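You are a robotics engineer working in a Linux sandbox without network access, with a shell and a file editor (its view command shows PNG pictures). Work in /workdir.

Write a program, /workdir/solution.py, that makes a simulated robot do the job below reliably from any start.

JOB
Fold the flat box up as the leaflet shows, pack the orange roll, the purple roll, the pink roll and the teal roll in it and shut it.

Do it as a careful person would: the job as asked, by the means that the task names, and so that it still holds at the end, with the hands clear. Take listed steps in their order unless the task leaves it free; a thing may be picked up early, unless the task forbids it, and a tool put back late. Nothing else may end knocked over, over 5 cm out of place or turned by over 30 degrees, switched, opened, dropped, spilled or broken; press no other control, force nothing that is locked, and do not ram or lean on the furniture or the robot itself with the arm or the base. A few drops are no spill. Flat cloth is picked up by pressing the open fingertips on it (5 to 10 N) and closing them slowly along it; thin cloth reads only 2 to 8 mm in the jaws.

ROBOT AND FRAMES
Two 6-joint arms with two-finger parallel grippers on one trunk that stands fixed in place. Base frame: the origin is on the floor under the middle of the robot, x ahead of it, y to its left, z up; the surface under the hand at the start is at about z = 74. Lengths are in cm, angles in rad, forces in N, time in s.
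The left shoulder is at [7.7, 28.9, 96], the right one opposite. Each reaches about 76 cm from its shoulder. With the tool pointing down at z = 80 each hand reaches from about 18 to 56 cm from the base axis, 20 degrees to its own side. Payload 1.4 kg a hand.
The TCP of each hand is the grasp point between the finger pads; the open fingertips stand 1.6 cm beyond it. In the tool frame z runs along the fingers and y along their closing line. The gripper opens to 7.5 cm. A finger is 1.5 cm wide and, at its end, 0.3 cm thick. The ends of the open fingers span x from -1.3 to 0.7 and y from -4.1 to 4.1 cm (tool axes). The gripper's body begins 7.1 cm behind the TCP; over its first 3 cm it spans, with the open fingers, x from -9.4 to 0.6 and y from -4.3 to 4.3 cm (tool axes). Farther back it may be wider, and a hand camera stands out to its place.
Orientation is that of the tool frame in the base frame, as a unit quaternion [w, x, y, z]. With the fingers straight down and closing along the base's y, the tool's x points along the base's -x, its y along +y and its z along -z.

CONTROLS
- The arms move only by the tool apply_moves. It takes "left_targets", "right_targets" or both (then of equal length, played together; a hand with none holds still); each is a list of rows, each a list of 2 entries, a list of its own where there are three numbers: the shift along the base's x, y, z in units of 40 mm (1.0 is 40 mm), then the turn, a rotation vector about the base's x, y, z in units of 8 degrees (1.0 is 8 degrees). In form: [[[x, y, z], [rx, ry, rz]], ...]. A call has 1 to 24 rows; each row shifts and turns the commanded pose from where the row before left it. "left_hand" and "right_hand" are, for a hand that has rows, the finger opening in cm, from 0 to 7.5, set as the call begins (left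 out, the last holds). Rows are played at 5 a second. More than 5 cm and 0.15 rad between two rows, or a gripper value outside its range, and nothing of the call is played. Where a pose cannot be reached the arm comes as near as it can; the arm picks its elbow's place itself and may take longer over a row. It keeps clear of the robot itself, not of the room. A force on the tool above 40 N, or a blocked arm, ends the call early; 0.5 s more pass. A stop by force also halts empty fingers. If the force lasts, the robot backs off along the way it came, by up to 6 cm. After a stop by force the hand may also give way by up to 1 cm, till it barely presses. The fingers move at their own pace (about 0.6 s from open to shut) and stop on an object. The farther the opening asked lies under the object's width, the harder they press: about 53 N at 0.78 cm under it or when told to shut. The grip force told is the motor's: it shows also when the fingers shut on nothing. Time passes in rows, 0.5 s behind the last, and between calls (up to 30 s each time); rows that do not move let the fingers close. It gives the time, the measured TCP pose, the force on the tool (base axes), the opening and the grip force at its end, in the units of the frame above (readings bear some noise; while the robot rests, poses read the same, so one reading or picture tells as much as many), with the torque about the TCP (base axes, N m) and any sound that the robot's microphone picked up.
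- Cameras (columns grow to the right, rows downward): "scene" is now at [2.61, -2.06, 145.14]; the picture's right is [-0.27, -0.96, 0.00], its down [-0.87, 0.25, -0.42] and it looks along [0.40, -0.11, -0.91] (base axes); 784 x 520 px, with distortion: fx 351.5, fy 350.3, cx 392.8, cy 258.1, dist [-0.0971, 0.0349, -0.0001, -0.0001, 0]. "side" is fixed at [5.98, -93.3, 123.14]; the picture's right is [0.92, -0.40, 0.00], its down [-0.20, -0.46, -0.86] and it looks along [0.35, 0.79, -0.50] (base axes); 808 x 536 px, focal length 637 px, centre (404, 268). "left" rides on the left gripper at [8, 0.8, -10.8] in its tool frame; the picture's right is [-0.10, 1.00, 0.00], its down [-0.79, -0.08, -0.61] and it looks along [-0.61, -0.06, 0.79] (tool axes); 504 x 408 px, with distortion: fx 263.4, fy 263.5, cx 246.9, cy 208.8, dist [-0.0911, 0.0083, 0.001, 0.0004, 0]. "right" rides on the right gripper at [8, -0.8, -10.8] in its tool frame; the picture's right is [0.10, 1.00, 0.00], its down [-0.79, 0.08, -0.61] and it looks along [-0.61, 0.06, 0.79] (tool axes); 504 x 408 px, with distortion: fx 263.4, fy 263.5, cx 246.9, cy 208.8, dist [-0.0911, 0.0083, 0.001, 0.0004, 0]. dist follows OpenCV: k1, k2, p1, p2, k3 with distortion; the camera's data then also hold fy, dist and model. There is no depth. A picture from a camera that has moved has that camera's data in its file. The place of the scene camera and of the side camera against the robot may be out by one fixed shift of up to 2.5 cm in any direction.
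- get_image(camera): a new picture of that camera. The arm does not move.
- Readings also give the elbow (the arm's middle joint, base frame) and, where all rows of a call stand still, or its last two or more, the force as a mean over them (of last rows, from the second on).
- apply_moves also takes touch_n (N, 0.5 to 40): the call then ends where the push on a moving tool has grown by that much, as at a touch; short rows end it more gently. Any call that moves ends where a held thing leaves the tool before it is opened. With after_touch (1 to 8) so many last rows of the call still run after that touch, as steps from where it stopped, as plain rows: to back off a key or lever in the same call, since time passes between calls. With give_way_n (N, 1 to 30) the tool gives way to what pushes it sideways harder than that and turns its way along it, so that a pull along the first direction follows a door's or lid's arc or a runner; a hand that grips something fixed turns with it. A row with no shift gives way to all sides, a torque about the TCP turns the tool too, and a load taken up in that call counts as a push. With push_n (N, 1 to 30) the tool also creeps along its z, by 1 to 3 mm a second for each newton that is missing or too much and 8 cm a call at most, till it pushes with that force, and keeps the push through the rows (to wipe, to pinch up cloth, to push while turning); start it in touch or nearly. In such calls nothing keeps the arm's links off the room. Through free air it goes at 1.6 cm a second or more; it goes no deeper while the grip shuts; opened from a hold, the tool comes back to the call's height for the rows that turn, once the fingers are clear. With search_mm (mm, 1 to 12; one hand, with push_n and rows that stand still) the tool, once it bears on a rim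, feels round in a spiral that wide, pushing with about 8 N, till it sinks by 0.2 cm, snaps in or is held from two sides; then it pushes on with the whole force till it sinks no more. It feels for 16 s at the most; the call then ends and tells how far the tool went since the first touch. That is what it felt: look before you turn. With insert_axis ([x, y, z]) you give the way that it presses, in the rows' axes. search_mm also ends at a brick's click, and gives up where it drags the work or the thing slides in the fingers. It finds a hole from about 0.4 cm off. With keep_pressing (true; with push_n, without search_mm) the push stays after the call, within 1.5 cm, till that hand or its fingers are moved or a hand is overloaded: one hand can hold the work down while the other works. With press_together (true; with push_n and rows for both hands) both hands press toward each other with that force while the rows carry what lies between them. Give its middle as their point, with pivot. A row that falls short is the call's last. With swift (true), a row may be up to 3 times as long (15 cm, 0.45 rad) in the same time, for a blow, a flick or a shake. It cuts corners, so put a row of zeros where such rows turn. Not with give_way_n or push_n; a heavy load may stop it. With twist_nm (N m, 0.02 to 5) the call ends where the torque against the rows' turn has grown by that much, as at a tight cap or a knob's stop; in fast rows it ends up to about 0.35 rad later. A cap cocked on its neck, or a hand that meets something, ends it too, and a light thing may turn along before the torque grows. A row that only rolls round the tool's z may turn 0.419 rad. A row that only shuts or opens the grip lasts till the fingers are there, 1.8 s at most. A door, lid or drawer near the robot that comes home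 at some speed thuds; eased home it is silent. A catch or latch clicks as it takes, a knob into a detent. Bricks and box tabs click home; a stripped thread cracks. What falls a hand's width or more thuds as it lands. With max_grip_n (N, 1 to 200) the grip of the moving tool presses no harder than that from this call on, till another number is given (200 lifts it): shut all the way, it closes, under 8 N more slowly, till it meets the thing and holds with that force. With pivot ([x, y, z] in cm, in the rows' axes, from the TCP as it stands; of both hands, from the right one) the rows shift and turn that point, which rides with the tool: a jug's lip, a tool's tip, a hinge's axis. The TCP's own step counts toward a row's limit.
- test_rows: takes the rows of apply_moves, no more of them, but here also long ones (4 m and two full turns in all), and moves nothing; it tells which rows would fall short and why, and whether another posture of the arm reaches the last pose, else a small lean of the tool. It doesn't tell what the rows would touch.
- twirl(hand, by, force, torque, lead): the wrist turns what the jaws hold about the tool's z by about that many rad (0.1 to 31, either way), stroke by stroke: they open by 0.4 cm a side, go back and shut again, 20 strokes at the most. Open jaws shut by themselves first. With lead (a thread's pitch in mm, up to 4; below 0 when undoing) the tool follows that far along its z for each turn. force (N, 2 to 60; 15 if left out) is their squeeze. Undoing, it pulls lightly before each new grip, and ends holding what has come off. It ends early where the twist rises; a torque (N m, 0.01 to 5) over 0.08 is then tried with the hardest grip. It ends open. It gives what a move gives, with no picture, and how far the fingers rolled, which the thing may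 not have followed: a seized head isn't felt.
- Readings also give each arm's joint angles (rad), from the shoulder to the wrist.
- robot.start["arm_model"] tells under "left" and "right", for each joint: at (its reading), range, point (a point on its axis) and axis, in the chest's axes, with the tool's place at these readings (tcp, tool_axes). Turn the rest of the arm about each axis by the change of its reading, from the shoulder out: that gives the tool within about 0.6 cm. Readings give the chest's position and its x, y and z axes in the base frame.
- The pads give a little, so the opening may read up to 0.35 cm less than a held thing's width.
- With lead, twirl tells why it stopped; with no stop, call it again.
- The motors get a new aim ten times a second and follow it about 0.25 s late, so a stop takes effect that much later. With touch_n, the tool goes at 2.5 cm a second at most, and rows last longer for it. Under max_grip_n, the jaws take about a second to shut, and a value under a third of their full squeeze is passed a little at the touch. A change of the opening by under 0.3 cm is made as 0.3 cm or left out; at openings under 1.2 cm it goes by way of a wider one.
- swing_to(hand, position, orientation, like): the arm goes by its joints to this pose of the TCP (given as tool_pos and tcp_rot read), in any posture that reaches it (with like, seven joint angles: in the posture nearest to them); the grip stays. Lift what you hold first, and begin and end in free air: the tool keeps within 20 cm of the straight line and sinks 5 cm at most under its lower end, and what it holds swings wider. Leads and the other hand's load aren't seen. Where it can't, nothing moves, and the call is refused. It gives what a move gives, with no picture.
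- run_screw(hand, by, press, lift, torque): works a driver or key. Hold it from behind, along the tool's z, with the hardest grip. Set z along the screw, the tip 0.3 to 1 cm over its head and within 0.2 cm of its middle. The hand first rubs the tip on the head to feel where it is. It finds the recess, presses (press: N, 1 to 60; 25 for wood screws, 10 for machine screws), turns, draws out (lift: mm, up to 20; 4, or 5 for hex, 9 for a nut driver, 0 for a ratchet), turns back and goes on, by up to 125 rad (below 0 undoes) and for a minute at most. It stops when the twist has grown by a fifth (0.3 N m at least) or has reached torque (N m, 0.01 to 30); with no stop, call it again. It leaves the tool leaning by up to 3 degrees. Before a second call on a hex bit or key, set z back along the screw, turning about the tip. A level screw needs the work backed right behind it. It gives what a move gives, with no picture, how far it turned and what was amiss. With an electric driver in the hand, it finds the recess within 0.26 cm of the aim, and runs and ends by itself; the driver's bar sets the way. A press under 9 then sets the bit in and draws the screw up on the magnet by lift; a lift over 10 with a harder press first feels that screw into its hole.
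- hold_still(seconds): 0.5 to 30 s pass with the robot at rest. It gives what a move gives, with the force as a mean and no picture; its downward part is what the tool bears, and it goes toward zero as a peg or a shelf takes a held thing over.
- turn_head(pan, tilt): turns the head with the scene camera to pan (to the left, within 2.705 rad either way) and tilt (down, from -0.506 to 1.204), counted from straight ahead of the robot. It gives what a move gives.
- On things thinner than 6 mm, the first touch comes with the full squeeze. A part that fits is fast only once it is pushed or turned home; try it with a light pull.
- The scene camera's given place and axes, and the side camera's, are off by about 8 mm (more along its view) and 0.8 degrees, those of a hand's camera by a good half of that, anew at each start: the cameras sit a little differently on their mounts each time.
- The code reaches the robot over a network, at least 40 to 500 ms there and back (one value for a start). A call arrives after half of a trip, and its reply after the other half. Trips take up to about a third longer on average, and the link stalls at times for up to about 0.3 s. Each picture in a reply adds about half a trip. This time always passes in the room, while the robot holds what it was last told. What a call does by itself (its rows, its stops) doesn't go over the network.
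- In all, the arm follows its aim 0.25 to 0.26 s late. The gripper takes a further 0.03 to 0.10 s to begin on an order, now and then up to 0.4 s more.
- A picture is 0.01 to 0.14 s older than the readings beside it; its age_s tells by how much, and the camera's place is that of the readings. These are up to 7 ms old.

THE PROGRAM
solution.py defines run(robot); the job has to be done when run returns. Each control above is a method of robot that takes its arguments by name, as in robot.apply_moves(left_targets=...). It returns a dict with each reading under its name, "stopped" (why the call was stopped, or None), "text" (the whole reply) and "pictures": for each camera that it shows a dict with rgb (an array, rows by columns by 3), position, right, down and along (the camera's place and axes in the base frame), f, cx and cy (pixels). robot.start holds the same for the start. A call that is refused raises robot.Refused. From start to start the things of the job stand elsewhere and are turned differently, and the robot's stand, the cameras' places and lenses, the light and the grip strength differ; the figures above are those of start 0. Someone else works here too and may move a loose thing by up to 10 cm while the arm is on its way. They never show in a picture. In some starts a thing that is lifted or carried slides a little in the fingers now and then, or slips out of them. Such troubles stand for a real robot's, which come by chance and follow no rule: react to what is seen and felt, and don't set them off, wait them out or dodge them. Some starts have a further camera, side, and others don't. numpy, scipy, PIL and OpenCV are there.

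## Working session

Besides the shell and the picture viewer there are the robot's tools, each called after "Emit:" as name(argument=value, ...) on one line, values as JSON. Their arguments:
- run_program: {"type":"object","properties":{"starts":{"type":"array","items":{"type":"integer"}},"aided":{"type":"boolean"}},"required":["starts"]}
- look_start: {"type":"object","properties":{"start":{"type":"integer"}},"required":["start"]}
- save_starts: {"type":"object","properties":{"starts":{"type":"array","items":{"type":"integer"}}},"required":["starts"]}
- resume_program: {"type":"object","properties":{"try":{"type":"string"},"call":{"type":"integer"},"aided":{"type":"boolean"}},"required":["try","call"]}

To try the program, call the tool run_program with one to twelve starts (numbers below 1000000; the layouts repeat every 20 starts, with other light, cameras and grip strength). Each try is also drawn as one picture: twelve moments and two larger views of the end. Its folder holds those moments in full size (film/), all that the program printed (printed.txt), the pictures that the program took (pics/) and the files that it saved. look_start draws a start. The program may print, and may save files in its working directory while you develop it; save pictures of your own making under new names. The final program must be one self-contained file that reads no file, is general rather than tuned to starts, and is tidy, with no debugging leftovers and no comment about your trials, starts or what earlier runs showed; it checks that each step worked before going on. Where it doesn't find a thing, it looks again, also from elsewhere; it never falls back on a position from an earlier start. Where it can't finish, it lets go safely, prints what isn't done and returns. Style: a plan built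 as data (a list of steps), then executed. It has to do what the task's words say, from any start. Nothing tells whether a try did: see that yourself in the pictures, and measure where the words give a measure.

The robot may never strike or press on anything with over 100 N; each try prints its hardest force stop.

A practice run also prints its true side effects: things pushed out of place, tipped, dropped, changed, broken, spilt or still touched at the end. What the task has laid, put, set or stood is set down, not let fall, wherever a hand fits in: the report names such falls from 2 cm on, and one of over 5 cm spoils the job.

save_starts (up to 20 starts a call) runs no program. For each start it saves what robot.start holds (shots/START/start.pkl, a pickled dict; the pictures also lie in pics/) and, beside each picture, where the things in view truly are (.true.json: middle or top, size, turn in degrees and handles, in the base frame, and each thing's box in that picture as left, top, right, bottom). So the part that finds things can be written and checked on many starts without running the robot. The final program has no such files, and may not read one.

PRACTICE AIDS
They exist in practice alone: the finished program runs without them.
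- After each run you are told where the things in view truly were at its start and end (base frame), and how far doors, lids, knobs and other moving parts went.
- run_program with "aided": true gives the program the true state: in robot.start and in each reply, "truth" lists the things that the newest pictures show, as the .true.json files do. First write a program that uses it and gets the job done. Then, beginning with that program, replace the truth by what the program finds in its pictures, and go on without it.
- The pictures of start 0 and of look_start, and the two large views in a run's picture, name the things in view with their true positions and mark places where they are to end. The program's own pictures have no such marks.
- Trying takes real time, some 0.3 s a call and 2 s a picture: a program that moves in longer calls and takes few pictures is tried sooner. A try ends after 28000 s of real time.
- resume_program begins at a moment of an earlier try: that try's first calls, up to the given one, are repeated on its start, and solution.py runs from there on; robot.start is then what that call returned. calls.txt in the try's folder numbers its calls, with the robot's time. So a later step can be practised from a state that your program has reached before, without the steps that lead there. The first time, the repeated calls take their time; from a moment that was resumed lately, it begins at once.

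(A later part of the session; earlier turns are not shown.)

Emit:
run_program(starts=[0,3,11,14], aided=true)

```text
start 0: the program ran to its end; ended at 413 s after 136 calls; force stops 0; side effects: label roll is still touched; picture: runs/119_start0/film.png
truly, at the start (base frame, cm): flat box middle [30.7, -24.7, 74.1], turned -175.0 degrees; orange roll middle [35.7, 11.8, 75.5], turned -140.0 degrees; flat box inside top [30.7, -24.9, 74.3], turned -175.0 degrees; purple roll middle [35.7, 3.2, 75.5], turned -105.0 degrees; pink roll middle [44.3, 11.8, 75.5], turned -70.0 degrees; teal roll middle [44.3, 3.2, 75.5], turned -35.0 degrees; label roll tray middle [40.0, 7.5, 74.6], turned -90.0 degrees; flat box front wall middle [29.7, -14.1, 74.1], turned to -0.0 degrees (shut 90.0, open 0.0); flat box wall top middle [29.5, -11.9, 74.1], turned to 0.0 degrees (shut 90.0, open 0.0); flat box inner wall middle [29.3, -9.6, 74.1], turned to 0.0 degrees (shut 90.0, open 0.0); flat box right front ear middle [19.7, -14.9, 74.1], turned to 0.0 degrees (shut 90.0, open 0.0); flat box right side middle [20.6, -25.6, 74.1], turned to 0.0 degrees (shut 90.0, open 0.0); flat box left front ear middle [39.8, -13.1, 74.1], turned to 0.0 degrees (shut 90.0, open 0.0); flat box left side middle [40.8, -23.8, 74.1], turned to 0.0 degrees (shut 90.0, open 0.0); flat box back wall middle [31.7, -35.3, 74.1], turned to -0.0 degrees (shut 90.0, open 0.0); flat box right back ear middle [21.6, -36.1, 74.1], turned to 0.0 degrees (shut 90.0, open 0.0)
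truly, at the end (base frame, cm): flat box middle [30.8, -24.5, 74.1], turned -175.0 degrees; orange roll middle [28.2, -27.9, 75.4], turned -33.0 degrees; flat box inside top [30.9, -24.7, 74.3], turned -175.0 degrees; purple roll middle [21.2, -54.7, 100.4], turned -107.0 degrees; pink roll middle [44.3, 11.4, 75.5], turned -69.0 degrees; teal roll middle [44.4, 2.8, 75.5], turned -34.0 degrees; flat box right lid wing middle [23.6, -46.3, 74.2], turned to 0.0 degrees (shut 90.0, open 0.0); flat box lid flap middle [33.6, -54.8, 74.1], turned to 0.0 degrees (shut 90.0, open 0.0); flat box lid middle [32.7, -45.2, 74.2], turned to -0.0 degrees (shut 90.0, open 0.0); door lever middle [8.9, 57.2, 102.1], turned to -0.0 degrees (shut 0.0, open 40.0); flat box right back ear middle [21.8, -36.0, 74.2], turned to 0.0 degrees (shut 90.0, open 0.0); flat box back wall middle [31.8, -35.1, 74.1], turned to 0.0 degrees (shut 90.0, open 0.0); flat box left lid wing middle [41.9, -44.6, 74.2], turned to 0.0 degrees (shut 90.0, open 0.0); flat box right side middle [20.8, -25.5, 74.2], turned to 0.0 degrees (shut 90.0, open 0.0); flat box left back ear middle [41.8, -34.1, 74.2], turned to 0.0 degrees (shut 90.0, open 0.0); label roll tray middle [40.0, 7.0, 74.6], turned -89.0 degrees
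truly, parts that move: flat box front wall turns from 90 (shut) to 0 (open) degrees: -0 at the start, -0 to -0 on the way, 0 at the end; flat box wall top turns from 90 (shut) to 0 (open) degrees: 0 at the start, 0 to 0 on the way, 0 at the end; flat box inner wall turns from 90 (shut) to 0 (open) degrees: 0 at the start, 0 to 0 on the way, 0 at the end; flat box right front ear turns from 90 (shut) to 0 (open) degrees: 0 at the start, 0 to 0 on the way, 0 at the end; flat box right side turns from 90 (shut) to 0 (open) degrees: 0 at the start, 0 to 0 on the way, 0 at the end; flat box left front ear turns from 90 (shut) to 0 (open) degrees: 0 at the start, 0 to 0 on the way, 0 at the end; flat box left side turns from 90 (shut) to 0 (open) degrees: 0 at the start, 0 to 0 on the way, 0 at the end; flat box back wall turns from 90 (shut) to 0 (open) degrees: -0 at the start, -0 to -0 on the way, 0 at the end
pu(1.2,-4.6,2.8) > pu(2.1,-3.6,2.6) 0 0.1
pu(2.1,-3.6,2.6) > pu(3.1,-3.1,8.2) 0 0.1
pu(3.1,-3.1,8.2) > pu(1.3,-4.1,7.9) 0 0.0
16 the purple roll is not where it was
16 the purple roll cannot be seen
17 the purple roll is not seen in the box
17 the purple roll cannot be seen
the teal roll is not where it was
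18 the purple roll is not seen in the box
18 the purple roll cannot be seen
19 the purple roll is not seen in the box
19 the purple roll cannot be seen
or(-2.9,-3.2,1.4) pu(-12.2,-29.2,26.4) pi(16.6,34.6,1.5) te(15.9,26.0,1.5)

start 3: the program ran to its end; ended at 564 s after 207 calls; force stops 0; side effects: none; picture: runs/119_start3/film.png
truly, at the start (base frame, cm): flat box middle [50.1, -17.1, 74.1], turned 174.0 degrees; orange roll middle [40.7, 26.8, 75.5], turned -140.0 degrees; flat box inside top [50.1, -17.3, 74.3], turned 174.0 degrees; purple roll middle [40.7, 18.2, 75.5], turned -105.0 degrees; pink roll middle [49.3, 26.8, 75.5], turned -70.0 degrees; teal roll middle [49.3, 18.2, 75.5], turned -35.0 degrees; label roll tray middle [45.0, 22.5, 74.6], turned -90.0 degrees; flat box right front ear middle [41.2, -5.4, 74.1], turned to 0.0 degrees (shut 90.0, open 0.0); flat box right side middle [40.1, -16.1, 74.1], turned to 0.0 degrees (shut 90.0, open 0.0); flat box right back ear middle [39.0, -26.6, 74.1], turned to 0.0 degrees (shut 90.0, open 0.0); flat box front wall middle [51.2, -6.6, 74.1], turned to -0.0 degrees (shut 90.0, open 0.0); flat box wall top middle [51.5, -4.3, 74.1], turned to 0.0 degrees (shut 90.0, open 0.0); flat box inner wall middle [51.7, -2.1, 74.1], turned to 0.0 degrees (shut 90.0, open 0.0); flat box back wall middle [49.0, -27.7, 74.1], turned to -0.0 degrees (shut 90.0, open 0.0); flat box right lid wing middle [38.8, -37.1, 74.1], turned to 0.0 degrees (shut 90.0, open 0.0); flat box left front ear middle [61.3, -7.5, 74.1], turned to 0.0 degrees (shut 90.0, open 0.0)
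truly, at the end (base frame, cm): flat box middle [46.3, -17.8, 74.1], turned 176.0 degrees; orange roll middle [42.7, -20.9, 75.4], turned -111.0 degrees; flat box inside top [46.3, -18.0, 74.3], turned 176.0 degrees; purple roll middle [48.9, -20.6, 75.4], turned -180.0 degrees; pink roll middle [43.0, -14.4, 75.4], turned -57.0 degrees; teal roll middle [49.9, -15.3, 75.4], turned 11.0 degrees; label roll tray middle [45.1, 22.5, 74.6], turned -90.0 degrees; flat box right lid wing middle [35.9, -38.2, 74.2], turned to 0.0 degrees (shut 90.0, open 0.0); flat box lid flap middle [44.4, -48.2, 74.1], turned to 0.0 degrees (shut 90.0, open 0.0); flat box lid middle [45.0, -38.5, 74.2], turned to -0.0 degrees (shut 90.0, open 0.0); flat box right back ear middle [35.6, -27.7, 74.2], turned to 0.0 degrees (shut 90.0, open 0.0); door lever middle [13.9, 72.2, 102.1], turned to -0.0 degrees (shut 0.0, open 40.0); flat box back wall middle [45.7, -28.4, 74.1], turned to 0.0 degrees (shut 90.0, open 0.0); flat box left lid wing middle [54.2, -39.3, 74.2], turned to 0.0 degrees (shut 90.0, open 0.0)
truly, parts that move: flat box right front ear turns from 90 (shut) to 0 (open) degrees: 0 at the start, 0 to 0 on the way, 0 at the end; flat box right side turns from 90 (shut) to 0 (open) degrees: 0 at the start, 0 to 0 on the way, 0 at the end; flat box right back ear turns from 90 (shut) to 0 (open) degrees: 0 at the start, 0 to 0 on the way, 0 at the end; flat box front wall turns from 90 (shut) to 0 (open) degrees: -0 at the start, -0 to -0 on the way, 0 at the end; flat box wall top turns from 90 (shut) to 0 (open) degrees: 0 at the start, 0 to 0 on the way, 0 at the end; flat box inner wall turns from 90 (shut) to 0 (open) degrees: 0 at the start, 0 to 0 on the way, 0 at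 the end; flat box back wall turns from 90 (shut) to 0 (open) degrees: -0 at the start, -0 to -0 on the way, 0 at the end; flat box right lid wing turns from 90 (shut) to 0 (open) degrees: 0 at the start, 0 to 0 on the way, 0 at the end
16 the purple roll is not seen in the box
16 the purple roll is not seen in the box
17 the purple roll is not seen in the box
17 the purple roll is not seen in the box
the fingers found nothing to stand on
or(-3.4,-3.3,1.4) pu(2.8,-2.6,1.4) pi(-3.5,3.2,1.4) te(3.4,2.7,1.4)

start 11: the program ran to its end; ended at 377 s after 160 calls; force stops 0; side effects: none; picture: runs/119_start11/film.png
truly, at the start (base frame, cm): flat box middle [40.1, -27.1, 74.1], turned -180.0 degrees; orange roll middle [41.1, 8.8, 75.5], turned -144.0 degrees; flat box inside top [40.1, -27.3, 74.3], turned -180.0 degrees; purple roll middle [40.4, 0.2, 75.5], turned -109.0 degrees; pink roll middle [49.6, 8.2, 75.5], turned -74.0 degrees; teal roll middle [49.0, -0.4, 75.5], turned -39.0 degrees; flat box right side middle [29.9, -27.1, 74.1], turned to 0.0 degrees (shut 90.0, open 0.0); flat box right front ear middle [30.0, -16.4, 74.1], turned to 0.0 degrees (shut 90.0, open 0.0); flat box front wall middle [40.1, -16.5, 74.1], turned to -0.0 degrees (shut 90.0, open 0.0); flat box wall top middle [40.1, -14.2, 74.1], turned to 0.0 degrees (shut 90.0, open 0.0); flat box inner wall middle [40.1, -11.9, 74.1], turned to 0.0 degrees (shut 90.0, open 0.0); label roll tray middle [45.0, 4.2, 74.6], turned -94.0 degrees; flat box right back ear middle [30.0, -37.6, 74.1], turned to 0.0 degrees (shut 90.0, open 0.0); flat box back wall middle [40.1, -37.7, 74.1], turned to -0.0 degrees (shut 90.0, open 0.0); flat box left side middle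 [50.2, -27.1, 74.1], turned to 0.0 degrees (shut 90.0, open 0.0); flat box left front ear middle [50.1, -16.3, 74.1], turned to 0.0 degrees (shut 90.0, open 0.0)
truly, at the end (base frame, cm): flat box middle [40.0, -26.6, 74.1], turned -179.0 degrees; orange roll middle [37.3, -30.4, 75.4], turned -172.0 degrees; flat box inside top [40.0, -26.8, 74.3], turned -179.0 degrees; purple roll middle [43.3, -30.1, 75.4], turned -90.0 degrees; pink roll middle [36.9, -23.4, 75.4], turned -148.0 degrees; teal roll middle [44.1, -23.0, 75.4], turned -39.0 degrees; door lever middle [13.9, 52.2, 102.1], turned to -0.0 degrees (shut 0.0, open 40.0); flat box right lid wing middle [31.3, -47.8, 74.1], turned to 0.0 degrees (shut 90.0, open 0.0); flat box right back ear middle [30.2, -37.4, 74.2], turned to 0.0 degrees (shut 90.0, open 0.0); flat box lid flap middle [40.7, -57.0, 74.1], turned to 0.0 degrees (shut 90.0, open 0.0); flat box lid middle [40.5, -47.4, 74.1], turned to -0.0 degrees (shut 90.0, open 0.0); flat box back wall middle [40.3, -37.3, 74.1], turned to 0.0 degrees (shut 90.0, open 0.0); flat box left lid wing middle [49.6, -47.4, 74.2], turned to 0.0 degrees (shut 90.0, open 0.0); flat box right side middle [29.9, -26.8, 74.2], turned to 0.0 degrees (shut 90.0, open 0.0); flat box left back ear middle [50.3, -37.0, 74.2], turned to 0.0 degrees (shut 90.0, open 0.0)
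truly, parts that move: flat box right side turns from 90 (shut) to 0 (open) degrees: 0 at the start, 0 to 0 on the way, 0 at the end; flat box right front ear turns from 90 (shut) to 0 (open) degrees: 0 at the start, 0 to 0 on the way, 0 at the end; flat box front wall turns from 90 (shut) to 0 (open) degrees: -0 at the start, -0 to 0.3 on the way, 0.3 at the end; flat box wall top turns from 90 (shut) to 0 (open) degrees: 0 at the start, 0 to 0 on the way, -0 at the end; flat box inner wall turns from 90 (shut) to 0 (open) degrees: 0 at the start, 0 to 0 on the way, -0 at the end; flat box right back ear turns from 90 (shut) to 0 (open) degrees: 0 at the start, 0 to 0 on the way, 0 at the end; flat box back wall turns from 90 (shut) to 0 (open) degrees: -0 at the start, -0 to -0 on the way, 0 at the end; flat box left side turns from 90 (shut) to 0 (open) degrees: 0 at the start, 0 to 0 on the way, 0 at the end
pu(0.9,-2.4,2.8) > pu(2.3,-2.8,2.5) 0 0.7
pu(2.3,-2.8,2.5) > pu(3.1,-3.2,1.4) 1 0.1
te(3.5,1.5,2.6) > te(7.1,1.7,1.4) 0 0.5
te(7.1,1.7,1.4) > te(5.1,3.0,1.4) 0 0.6
te(5.1,3.0,1.4) > te(4.5,3.4,1.4) 0 0.2
te(4.5,3.4,1.4) > te(4.2,3.5,1.4) 1 0.0
or(-2.8,-3.8,1.4) pu(3.2,-3.6,1.4) pi(-3.0,3.3,1.4) te(4.2,3.5,1.4)

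start 14: the program ran to its end; ended at 461 s after 164 calls; force stops 0; side effects: none; picture: runs/119_start14/film.png
truly, at the start (base frame, cm): flat box middle [35.2, -19.3, 74.1], turned 147.0 degrees; orange roll middle [31.4, 14.2, 75.5], turned -146.0 degrees; flat box inside top [35.1, -19.4, 74.3], turned 147.0 degrees; purple roll middle [30.5, 5.6, 75.5], turned -111.0 degrees; pink roll middle [40.0, 13.2, 75.5], turned -76.0 degrees; teal roll middle [39.0, 4.7, 75.5], turned -41.0 degrees; label roll tray middle [35.2, 9.4, 74.6], turned -96.0 degrees; flat box right front ear middle [32.5, -4.8, 74.1], turned to 0.0 degrees (shut 90.0, open 0.0); flat box right side middle [26.7, -13.8, 74.1], turned to 0.0 degrees (shut 90.0, open 0.0); flat box front wall middle [40.9, -10.3, 74.1], turned to -0.0 degrees (shut 90.0, open 0.0); flat box inner wall middle [43.4, -6.5, 74.1], turned to 0.0 degrees (shut 90.0, open 0.0); flat box right back ear middle [21.0, -22.7, 74.1], turned to 0.0 degrees (shut 90.0, open 0.0); flat box wall top middle [42.2, -8.4, 74.1], turned to 0.0 degrees (shut 90.0, open 0.0); flat box back wall middle [29.5, -28.2, 74.1], turned to -0.0 degrees (shut 90.0, open 0.0); flat box left side middle [43.7, -24.7, 74.1], turned to 0.0 degrees (shut 90.0, open 0.0); flat box left front ear middle [49.5, -15.7, 74.1], turned to 0.0 degrees (shut 90.0, open 0.0)
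truly, at the end (base frame, cm): flat box middle [36.3, -19.8, 74.1], turned 147.0 degrees; orange roll middle [31.6, -20.2, 75.4], turned 168.0 degrees; flat box inside top [36.2, -20.0, 74.3], turned 147.0 degrees; purple roll middle [36.8, -24.5, 75.4], turned -116.0 degrees; pink roll middle [34.9, -15.0, 75.4], turned -78.0 degrees; teal roll middle [40.0, -19.0, 75.4], turned -48.0 degrees; flat box lid flap middle [19.6, -45.2, 74.1], turned to 0.0 degrees (shut 90.0, open 0.0); flat box left lid wing middle [32.4, -42.4, 74.2], turned to 0.0 degrees (shut 90.0, open 0.0); flat box lid middle [24.9, -37.1, 74.1], turned to -0.0 degrees (shut 90.0, open 0.0); flat box right lid wing middle [17.1, -32.3, 74.1], turned to 0.0 degrees (shut 90.0, open 0.0); door lever middle [3.9, 57.2, 102.1], turned to -0.0 degrees (shut 0.0, open 40.0); flat box left back ear middle [38.9, -34.2, 74.2], turned to 0.0 degrees (shut 90.0, open 0.0); flat box back wall middle [30.5, -28.7, 74.1], turned to 0.0 degrees (shut 90.0, open 0.0); label roll tray middle [35.0, 9.3, 74.6], turned -97.0 degrees; flat box right back ear middle [22.1, -23.1, 74.2], turned to 0.0 degrees (shut 90.0, open 0.0)
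truly, parts that move: flat box right front ear turns from 90 (shut) to 0 (open) degrees: 0 at the start, 0 to 0 on the way, 0 at the end; flat box right side turns from 90 (shut) to 0 (open) degrees: 0 at the start, 0 to 0 on the way, 0 at the end; flat box front wall turns from 90 (shut) to 0 (open) degrees: -0 at the start, -0 to -0 on the way, 0 at the end; flat box inner wall turns from 90 (shut) to 0 (open) degrees: 0 at the start, 0 to 0 on the way, -0 at the end; flat box right back ear turns from 90 (shut) to 0 (open) degrees: 0 at the start, 0 to 0 on the way, 0 at the end; flat box wall top turns from 90 (shut) to 0 (open) degrees: 0 at the start, 0 to 0 on the way, -0 at the end; flat box back wall turns from 90 (shut) to 0 (open) degrees: -0 at the start, -0 to -0 on the way, 0 at the end; flat box left side turns from 90 (shut) to 0 (open) degrees: 0 at the start, 0 to 0 on the way, 0 at the end
pu(0.8,-3.9,2.8) > pu(1.2,-3.4,2.7) 0 0.0
pu(1.2,-3.4,2.7) > pu(1.6,-3.2,2.6) 0 0.5
pu(1.6,-3.2,2.6) > pu(3.0,-3.5,1.4) 1 0.1
te(0.7,2.1,2.7) > te(1.1,2.5,2.6) 0 0.4
te(1.1,2.5,2.6) > te(2.7,2.7,1.4) 1 0.1
or(-3.7,-2.9,1.4) pu(3.0,-3.7,1.4) pi(-3.8,3.3,1.4) te(2.7,2.7,1.4)
```

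```bash
cd /workdir && wc -l src/*.py && cat src/g_pack.py
```

```text
   287 src/a_geom.py
   241 src/b_vision.py
   107 src/b_where.py
   403 src/c_robot.py
    43 src/d_fold.py
   329 src/e_roll.py
   140 src/f_twist.py
   263 src/g_front.py
   182 src/g_pack.py
   228 src/h_lid.py
   137 src/i_slide.py
   293 src/j_plan.py
  2653 total


# ---------------------------------------------------------------- packing the rolls

SPOTS = {"orange": (-3.3, -3.3), "purple": (3.3, -3.3), "pink": (-3.3, 3.3), "teal": (3.3, 3.3)}
ON_ROLL, OVER_WALLS = vec(-.35, 0, TIP - .8), 5.5

# Points on a finger's lower part: x, distance beyond the pad, z (tool axes).
FINGER_POINTS = np.array([(x, y, z) for z, edge, thick in ((1.7, -.7, .28), (1, -1.4, .38), (0, -2.1, .55), (-1, -2.8, .75),
                                                            (-2, -3.5, 1.15), (-3.5, -4.5, 1.75), (-5, -5.8, 2.35))
                          for x in np.linspace(edge, .55, 5) for y in (0, thick)])


def on_roll(middle, heading, lean):
    return placed(vec(*middle[:2], ROLL_FLOOR + 1.45), tool(turn(UP, heading) @ X, 0, lean), ON_ROLL)


def grasp_ratings(robot, arm, colour, middle, lean, opening):
    """For each heading of the jaws, how well the hand takes a roll at this place."""
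    poses = [on_roll(middle, heading, lean) for heading in range(0, 360, 15)]
    q = np.array([joints_of(arm, [lifted(pose, by) for pose in poses]) for by in (0, OVER_WALLS)])
    finger = FINGER_POINTS + Y * opening / 2
    points = np.array([p + np.vstack([finger, finger * [1, -1, 1]]) @ R.T for p, R in poses])
    gaps = [robot.box.distances(points)[..., 1:].min(-1)]
    gaps += [cylinder_distance(points, place, ROLL_RADIUS, ROLL_FLOOR + ROLL_HEIGHT) for name, place in robot.rolls.items() if name != colour]
    room = robot.clearance(arm, q, opening, touching=NAMES + ["rolls"], other=False).min(0)
    return np.min([arm.margin(q).min(0) * 10 - .5, room, 2 * np.min(gaps, (0, 2)) - .3, np.full(len(poses), 1.8)], 0)


def plan_carry(robot, colour):
    """The arm, the lean and the two headings that take a roll to its place in the box."""
    options = []
    for arm in robot.arms.values():
        for lean in range(-35, 36, 7):
            takes = grasp_ratings(robot, arm, colour, robot.rolls[colour], lean, WIDE)
            puts = grasp_ratings(robot, arm, colour, robot.box.at((*SPOTS[colour], 0)), lean, 6.4)
            room = min(takes.max(), puts.max())
            headings = [15 * ratings.argmax() for ratings in (takes, puts)]
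            options.append((min(room * 2, room + 2 - abs(lean) / 35 + .3 * (arm.name == "left")), (arm, lean, *headings)))
    return max(options, key=lambda option: option[0])


def see_rolls(robot, view):
    """Note where the rolls are that show in a picture, and name them."""
    found = {colour: find_roll(view, colour) for colour in SPOTS}
    found = {colour: place for colour, place in found.items() if place is not None}
    robot.rolls.update(found)
    return found


def see_packed(robot, view):
    """Note which of the rolls in a picture lie at their places, clear of where the lid's wings and flap come down."""
    for colour, place in see_rolls(robot, view).items():
        place, leeway = robot.box.local(place), .5 * (colour in robot.packed)
        robot.packed.discard(colour)
        if np.abs(place).max() < 4.3 + leeway and np.linalg.norm(place - SPOTS[colour]) < 1.8 + leeway:
            robot.packed.add(colour)


def in_box(box, place):
    return np.abs(box.local(place)).max() < 7.5


def lies_badly(robot, view, colour):
    """Whether a picture shows a roll standing, leaning or lying on others; its place is then noted."""
    middle, axis = roll_pose(view, colour) or (None, UP)
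    if middle is None or axis[2] > .99 and middle[2] < ROLL_FLOOR + ROLL_HEIGHT:
        return False
    robot.rolls[colour] = middle[:2]
    robot.packed.discard(colour)
    return True


def inspect(robot, arm, colour):
    robot.move(arm, wait=1)
    view = robot.look(arm.name)
    see_packed(robot, view)
    lies_badly(robot, view, colour)


def holds_roll(arm):
    return abs(arm.opening + .2 - 2 * ROLL_RADIUS) < .7


def set_down(robot, arm, pose):
    robot.lower(arm, lifted(pose, -.4), OVER_WALLS + .9, 4.7)
    robot.move(arm, wait=1)
    robot.move(arm, grip=6.4, wait=4)
    robot.carrying = None
    robot.rise(arm, OVER_WALLS)


def plan_nudge(robot, colour):
    """The arm, and its pose over a roll, from which the fingertips get to the roll and can draw it to any side."""
    top = vec(*robot.rolls[colour], ROLL_FLOOR + ROLL_HEIGHT / 2)
    goal = robot.box.at((*SPOTS[colour], ROLL_HEIGHT / 2)) if in_box(robot.box, top) else top

    def rate(option):
        arm, lean, pose = option
        low = merit(robot, arm, [placed(point, pose[1]) for point in (top, goal)], 0, touching=["rolls"], other=False)
        return min(low, merit(robot, arm, [pose], touching=(), other=False) + 1, 1.5) * (1 - abs(lean + 20) / 120)

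    return best_of([(arm, lean, placed(top + 6 * UP, tool(turn(UP, heading) @ X, 0, lean)))
                    for arm in robot.arms.values() for lean in (-20, -35, 0, 20) for heading in range(0, 360, 20)], rate)


def nudge(robot, colour):
    """With the shut fingertips, push a standing roll over, or draw one by its core off what it leans on and to its place.

    They dip in only lightly: pressed into the core they would wedge.
    """
    rating, (arm, _, above) = plan_nudge(robot, colour)
    note("nudge", colour, arm.name, _, rating)
    if rating <= 0:
        raise Failed(f"no hand gets at the {colour} roll")
    robot.make_way(arm, [above])
    robot.travel(arm, above, WIDE)
    view = robot.view(arm.name)
    if lies_badly(robot, view, colour):
        middle, axis = roll_pose(view, colour)
    elif colour in see_rolls(robot, view):
        middle, axis = vec(*robot.rolls[colour], ROLL_FLOOR + ROLL_HEIGHT / 2), UP
    else:
        raise Failed(f"the {colour} roll is not where it was")
    inside, level = in_box(robot.box, middle), unit(axis * vec(1, 1, 0))
    if .1 < axis[2] < .99:
        middle = vec(*(middle + ROLL_HEIGHT / 2 * axis)[:2], ROLL_FLOOR + ROLL_HEIGHT / 2)
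    way = ((robot.box.at((*SPOTS[colour], 0)) if inside else vec(*np.mean(robot.tray, 0), 0)) - middle) * vec(1, 1, 0)
    if axis[2] < .1:
        level *= np.sign(level @ way)
        middle, way = middle - 2.6 * level + .6 * UP, 4.2 * level
    elif not inside:
        way = 3 * (level if level.any() else unit(way))
    trace("way", middle, axis, way)
    robot.move(arm, grip=0, wait=3)
    robot.lower(arm, placed(middle, above[1]), 5.4, 3.8)
    p, R = arm.pose(arm.goal)
    robot.move(arm, (p + way + .7 * unit(way), R), (p + way, R), step=.4, wait=1)
    robot.move(arm, (p + way + 6 * UP, R), step=.7)
    robot.move(arm, grip=WIDE, wait=3)
    inspect(robot, arm, colour)


def carry(robot, colour):
    """Take a roll across its rim and set it down at its place in the box; it is left alone if the rolls have been moved."""
    def room():
        return grasp_ratings(robot, arm, colour, robot.rolls[colour], lean, WIDE)[taking // 15]

    arm, lean, taking, putting = planned(robot, plan_carry, colour)
    note("pack", colour, arm.name, lean, taking, putting)
    expected, spot = robot.rolls[colour], vec(*SPOTS[colour], 0)
    robot.make_way(arm, [lifted(on_roll(*where, lean), 3) for where in ((expected, taking), (robot.box.at(spot), putting))])
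    robot.travel(arm, lifted(on_roll(expected, taking, lean), OVER_WALLS), WIDE)
    hoped = room()
    view = robot.view(arm.name)
    if lies_badly(robot, view, colour):
        return nudge(robot, colour)
    if colour not in see_rolls(robot, view):
        raise Failed(f"the {colour} roll is not where it was")
    trace("room", hoped, room(), robot.rolls[colour] - expected)
    if np.linalg.norm(robot.rolls[colour] - expected) > 2 or room() < min(1.2, hoped - .4):
        return
    grasp = on_roll(robot.rolls[colour], taking, lean)
    robot.lower(arm, grasp, 4.6, 2.7)
    robot.move(arm, grip=0, squeeze=20, wait=6)
    if not holds_roll(arm):
        raise Failed(f"the fingers missed the {colour} roll")
    robot.carrying = arm, grasp
    del robot.rolls[colour]
    robot.rise(arm, OVER_WALLS)
    robot.travel(arm, lifted(on_roll(robot.box.at(spot), putting, lean), OVER_WALLS))
    if not holds_roll(arm):
        raise Failed(f"the {colour} roll slipped")
    view = robot.view(arm.name)
    p, R = arm.now
    held = p + R @ ON_ROLL
    seen = find_roll(view, colour, held[2] - 1.45)
    askew = np.zeros(2) if seen is None else R[:2, 0] * np.clip((seen - held[:2]) @ R[:2, 0], -1.2, 1.2)
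    trace("askew", askew, seen is None)
    robot.look(arm.name, view=view)
    set_down(robot, arm, on_roll(robot.box.at(spot)[:2] - askew, putting, lean))
    inspect(robot, arm, colour)
```

```bash
cd /workdir && cat e51.py && cat mock.py && ls | head -100
```

```text
RESUME=""
def truth(r,c):
    t=np.array(r.api.T[c+' roll']['centre']); b=truebox(r); return f'{c[:2]}({V(b.local(t))},{t[2]-74:.1f})'
def stand(r,colour):
    best=0,None
    for arm in r.arms.values():
        for a,b in ((40,-42),(-42,40),(30,-52),(-52,30),(18,-62),(-62,18)):
            g=np.minimum(grasp_ratings(r,arm,colour,r.rolls[colour],a,WIDE),grasp_ratings(r,arm,colour,r.rolls[colour],b,WIDE)+1)
            if g.max()>best[0]: best=g.max(),(arm,a,b,15*g.argmax())
    arm,a,b,h=best[1]; r.make_way(arm,[on_roll(r.rolls[colour],h,a)])
    r.travel(arm,lifted(on_roll(r.rolls[colour],h,a),OVER_WALLS),WIDE); see_rolls(r,r.view(arm.name)); m=r.rolls[colour]
    r.lower(arm,on_roll(m,h,a),4.6,2.7); r.move(arm,grip=0,squeeze=20,wait=6); r.rise(arm,5)
    r.move(arm,lifted(on_roll(m,h,b),5),swing=4); r.move(arm,lifted(on_roll(m,h,b),1.7),step=.5,wait=2); r.move(arm,grip=WIDE,wait=4); r.rise(arm,7)
    r.view(arm.name); print('stood',truth(r,colour)); r.park(arm)
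_nudge=nudge
def nudge(r,c):
    t=truth(r,c); b=truebox(r).place; tr=np.array(r.api.T.get('label roll tray',{'centre':[0,0,0]})['centre'])
    try: _nudge(r,c)
    finally: print(t,'>',truth(r,c),int(c in r.packed),'%.1f'%np.linalg.norm((truebox(r).place-b)[:2]))
def wrong(r,c,spot):
    keep=SPOTS[c]; SPOTS[c]=spot; held=dict(r.rolls); gr=grasp_ratings
    def g(robot,arm,colour,middle,lean,opening):
        t=copy.copy(robot); t.rolls={k:v for k,v in robot.rolls.items() if k not in robot.packed}; return gr(t,arm,colour,middle,lean,opening)
    globals()['grasp_ratings']=g
    try:
        for _ in range(3):
            if c in r.rolls and not in_box(r.box,r.rolls[c]): carry(r,c)
    except Failed as e: print(e)
    finally: SPOTS[c]=keep; globals()['grasp_ratings']=gr
    r.packed.discard(c)
def run(robot):
    r=boot(robot)
    for k in range(4): attempt(r,*PLAN[k])
    v=int(abs(r.box.place[0])*997)%3
    def go(k):
        for again in range(2):
            try:
                if again: find_things(r)
                return PLAN[k][1](r,*PLAN[k][2:])
            except Failed as e: print(k,e)
    go(15)
    wrong(r,'purple',((.8,-3.3),(.2,-2),(.6,-4.5))[v]); go(16); go(17)
    wrong(r,'teal',((.5,4),(3.3,.7),(.5,2))[v]); go(18); go(19)
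    clear_hands(r); r.view('scene'); print(*(truth(r,c) for c in SPOTS))
"""Dry run without physics or pictures. usage: mock.py start [call]"""
import sys,pickle,json,glob,os,copy,types,numpy as np,cv2
from scipy.spatial.transform import Rotation as Rt
G={'__name__':'sol'}; exec(compile(open('/workdir/solution.py').read(),'solution.py','exec'),G)
def frames():
    f=sys._getframe()
    while f: yield f; f=f.f_back
def inside(n): return next((f for f in frames() if f.f_code.co_name==n),None)
LEAF={0:(60.5,-21,-6),1:(64.5,-30.5,14),2:(60,-29.5,14),3:(67.5,-12,10),4:(59,-20,0),5:(52.5,-15,14),6:(58.5,-25.5,2),7:(55,-24.5,-2),8:(60,-30,4),9:(64,-18,8)}
class Refused(Exception): pass
class Mock:
    Refused=Refused
    def __init__(s,i):
        s.start=st=pickle.load(open(f'/workdir/shots/{i}/start.pkl','rb')); s.T=T={}
        for f in glob.glob(f'/workdir/shots/{i}/pics/*.true.json'):
            for t in json.load(open(f))['things']: T[t['name']]=t
        st['truth']=[]; s.o={k:copy.deepcopy(v) for k,v in st.items() if k not in('pictures','truth','arm_model')}; s.o['text']=''
        s.rolls={n[:-5]:np.array(t['centre'][:2]) for n,t in T.items() if n.endswith(' roll')}
    def reply(s):
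        r=G.get('CUR'); f=inside('land'); s.o['heard']='click, click' if inside('press_home') else None
        for h,a in r.arms.items():
            p,R=a.pose(a.aim); s.o[h+'_tool_pos']=list(p); s.o[h+'_tcp_rot']=list(np.roll(Rt.from_matrix(R).as_quat(),1)); s.o[h+"_force"]=[0,0,8 if f and f.f_locals.get('height',1)<.1 else 0]; s.o[h+'_torque']=[0,0,0]
        s.o['time_s']+=1; s.o['stopped']=None; return dict(s.o)
    def apply_moves(s,**k):
        for h in('left','right'):
            if h+'_hand' in k: assert h+'_targets' in k; s.o[h+'_opening']=k[h+'_hand'] or (5.2 if inside('carry') and not inside('slide') else .9 if inside('roll_front') and not inside('brace') else .2)
            f=inside('fold')
            if f and h+'_targets' in k and 'opening' in f.f_locals and not inside('lift_thumb'): s.o[h+'_opening']=f.f_locals['opening']-f.f_locals['squash']; s.o[h+'_finger_force']=5
            assert len(k.get(h+'_targets',[]))<=24 and np.isfinite(np.array(k.get(h+'_targets',[0]))).all()
        f=inside('set_down')
        if f and inside('carry'): s.rolls[inside('carry').f_locals['colour']]=(f.f_locals['pose'][0]+f.f_locals['pose'][1]@G['ON_ROLL'])[:2]
        return s.reply()
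    def swing_to(s,**k): return s.reply()
    hold_still=turn_head=swing_to
i=int(sys.argv[1]); m=Mock(i); tb=m.T['flat box']; rng=np.random.default_rng(int(os.environ.get('SEED',0)))
def look(r,camera,ranges=None,slid=.6,guesses=None,view=None):
    r.box=r.box or G['Box']((*tb['centre'][:2],(tb['yaw']+360)%360-180))
    if inside('stand_up') and ranges and inside('stand_up').f_locals['name'].endswith('side'): r.box=r.box.folded({n:min(r.box.angles[n],82) for n in ranges})
    if camera!='scene' and not inside('calibrate'): r.box=G['Box'](r.box.place+rng.normal(0,1,3)*[.1,.1,.4]*(5 if inside('slide') else 1),r.box.angles)
G['Robot'].look=look; G['Robot'].view=lambda r,c:None; G['find_box']=lambda v,k:True; G['find_roll']=lambda v,c,*a:None if a else m.rolls[c]
TR=np.mean(list(m.rolls.values()),0); L=LEAF.get(i,(TR[0]+20,TR[1]-33,5)); G['find_leaflet']=lambda v:(np.array([*L[:2],74.]),-G['turn'](G['UP'],L[2])@G['X'])
os.makedirs(f'/tmp/mock{i}',exist_ok=True); os.chdir(f'/tmp/mock{i}'); G['MOCK']=True; [os.remove(f) for f in glob.glob('*.txt')]
if len(sys.argv)>2:
    H=pickle.load(open(glob.glob(f'/workdir/runs/{G["RESUME"]}*/state.pkl')[0],'rb')); t=[t for t,v in H.items() if pickle.loads(v)['n']==int(sys.argv[2])][0]
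    m.start['time_s']=m.o['time_s']=t
G['run'](m)
__pycache__
build.py
c.sh
cam.py
cc.sh
common.py
devbot.py
dg.sh
dup.py
dv.py
dw.py
e17.py
e18.py
e19.py
e20.py
e21.py
e22.py
e23.py
e24.py
e25.py
e26.py
e27.py
e28.py
e29.py
e30.py
e31.py
e32.py
e33.py
e33t.py
e34.py
e35.py
e36.py
e37.py
e38.py
e39.py
e40.py
e41.py
e42.py
e43.py
e44.py
e45.py
e46.py
e47.py
e48.py
e49.py
e50.py
e51.py
ed.py
f.sh
final.py
final_run.py
flatfit.py
fr.py
fr2.py
l.sh
lifts.py
lk.py
lw.py
mk.sh
mock.py
mont.py
old
p.sh
p1.py
p2.py
p3.py
p4.py
pics
pm.py
rl.py
runs
shots
show.sh
solution.py
src
start0
t11.py
t12.py
t13.py
t14.py
t15.py
t16.py
t17.py
t18.py
t19.py
t20.py
t21.py
t22.py
t23.py
t24.py
t25.py
t26.py
t27.py
t28.py
t29.py
t30.py
t31.py
t32.py
t33.py
```

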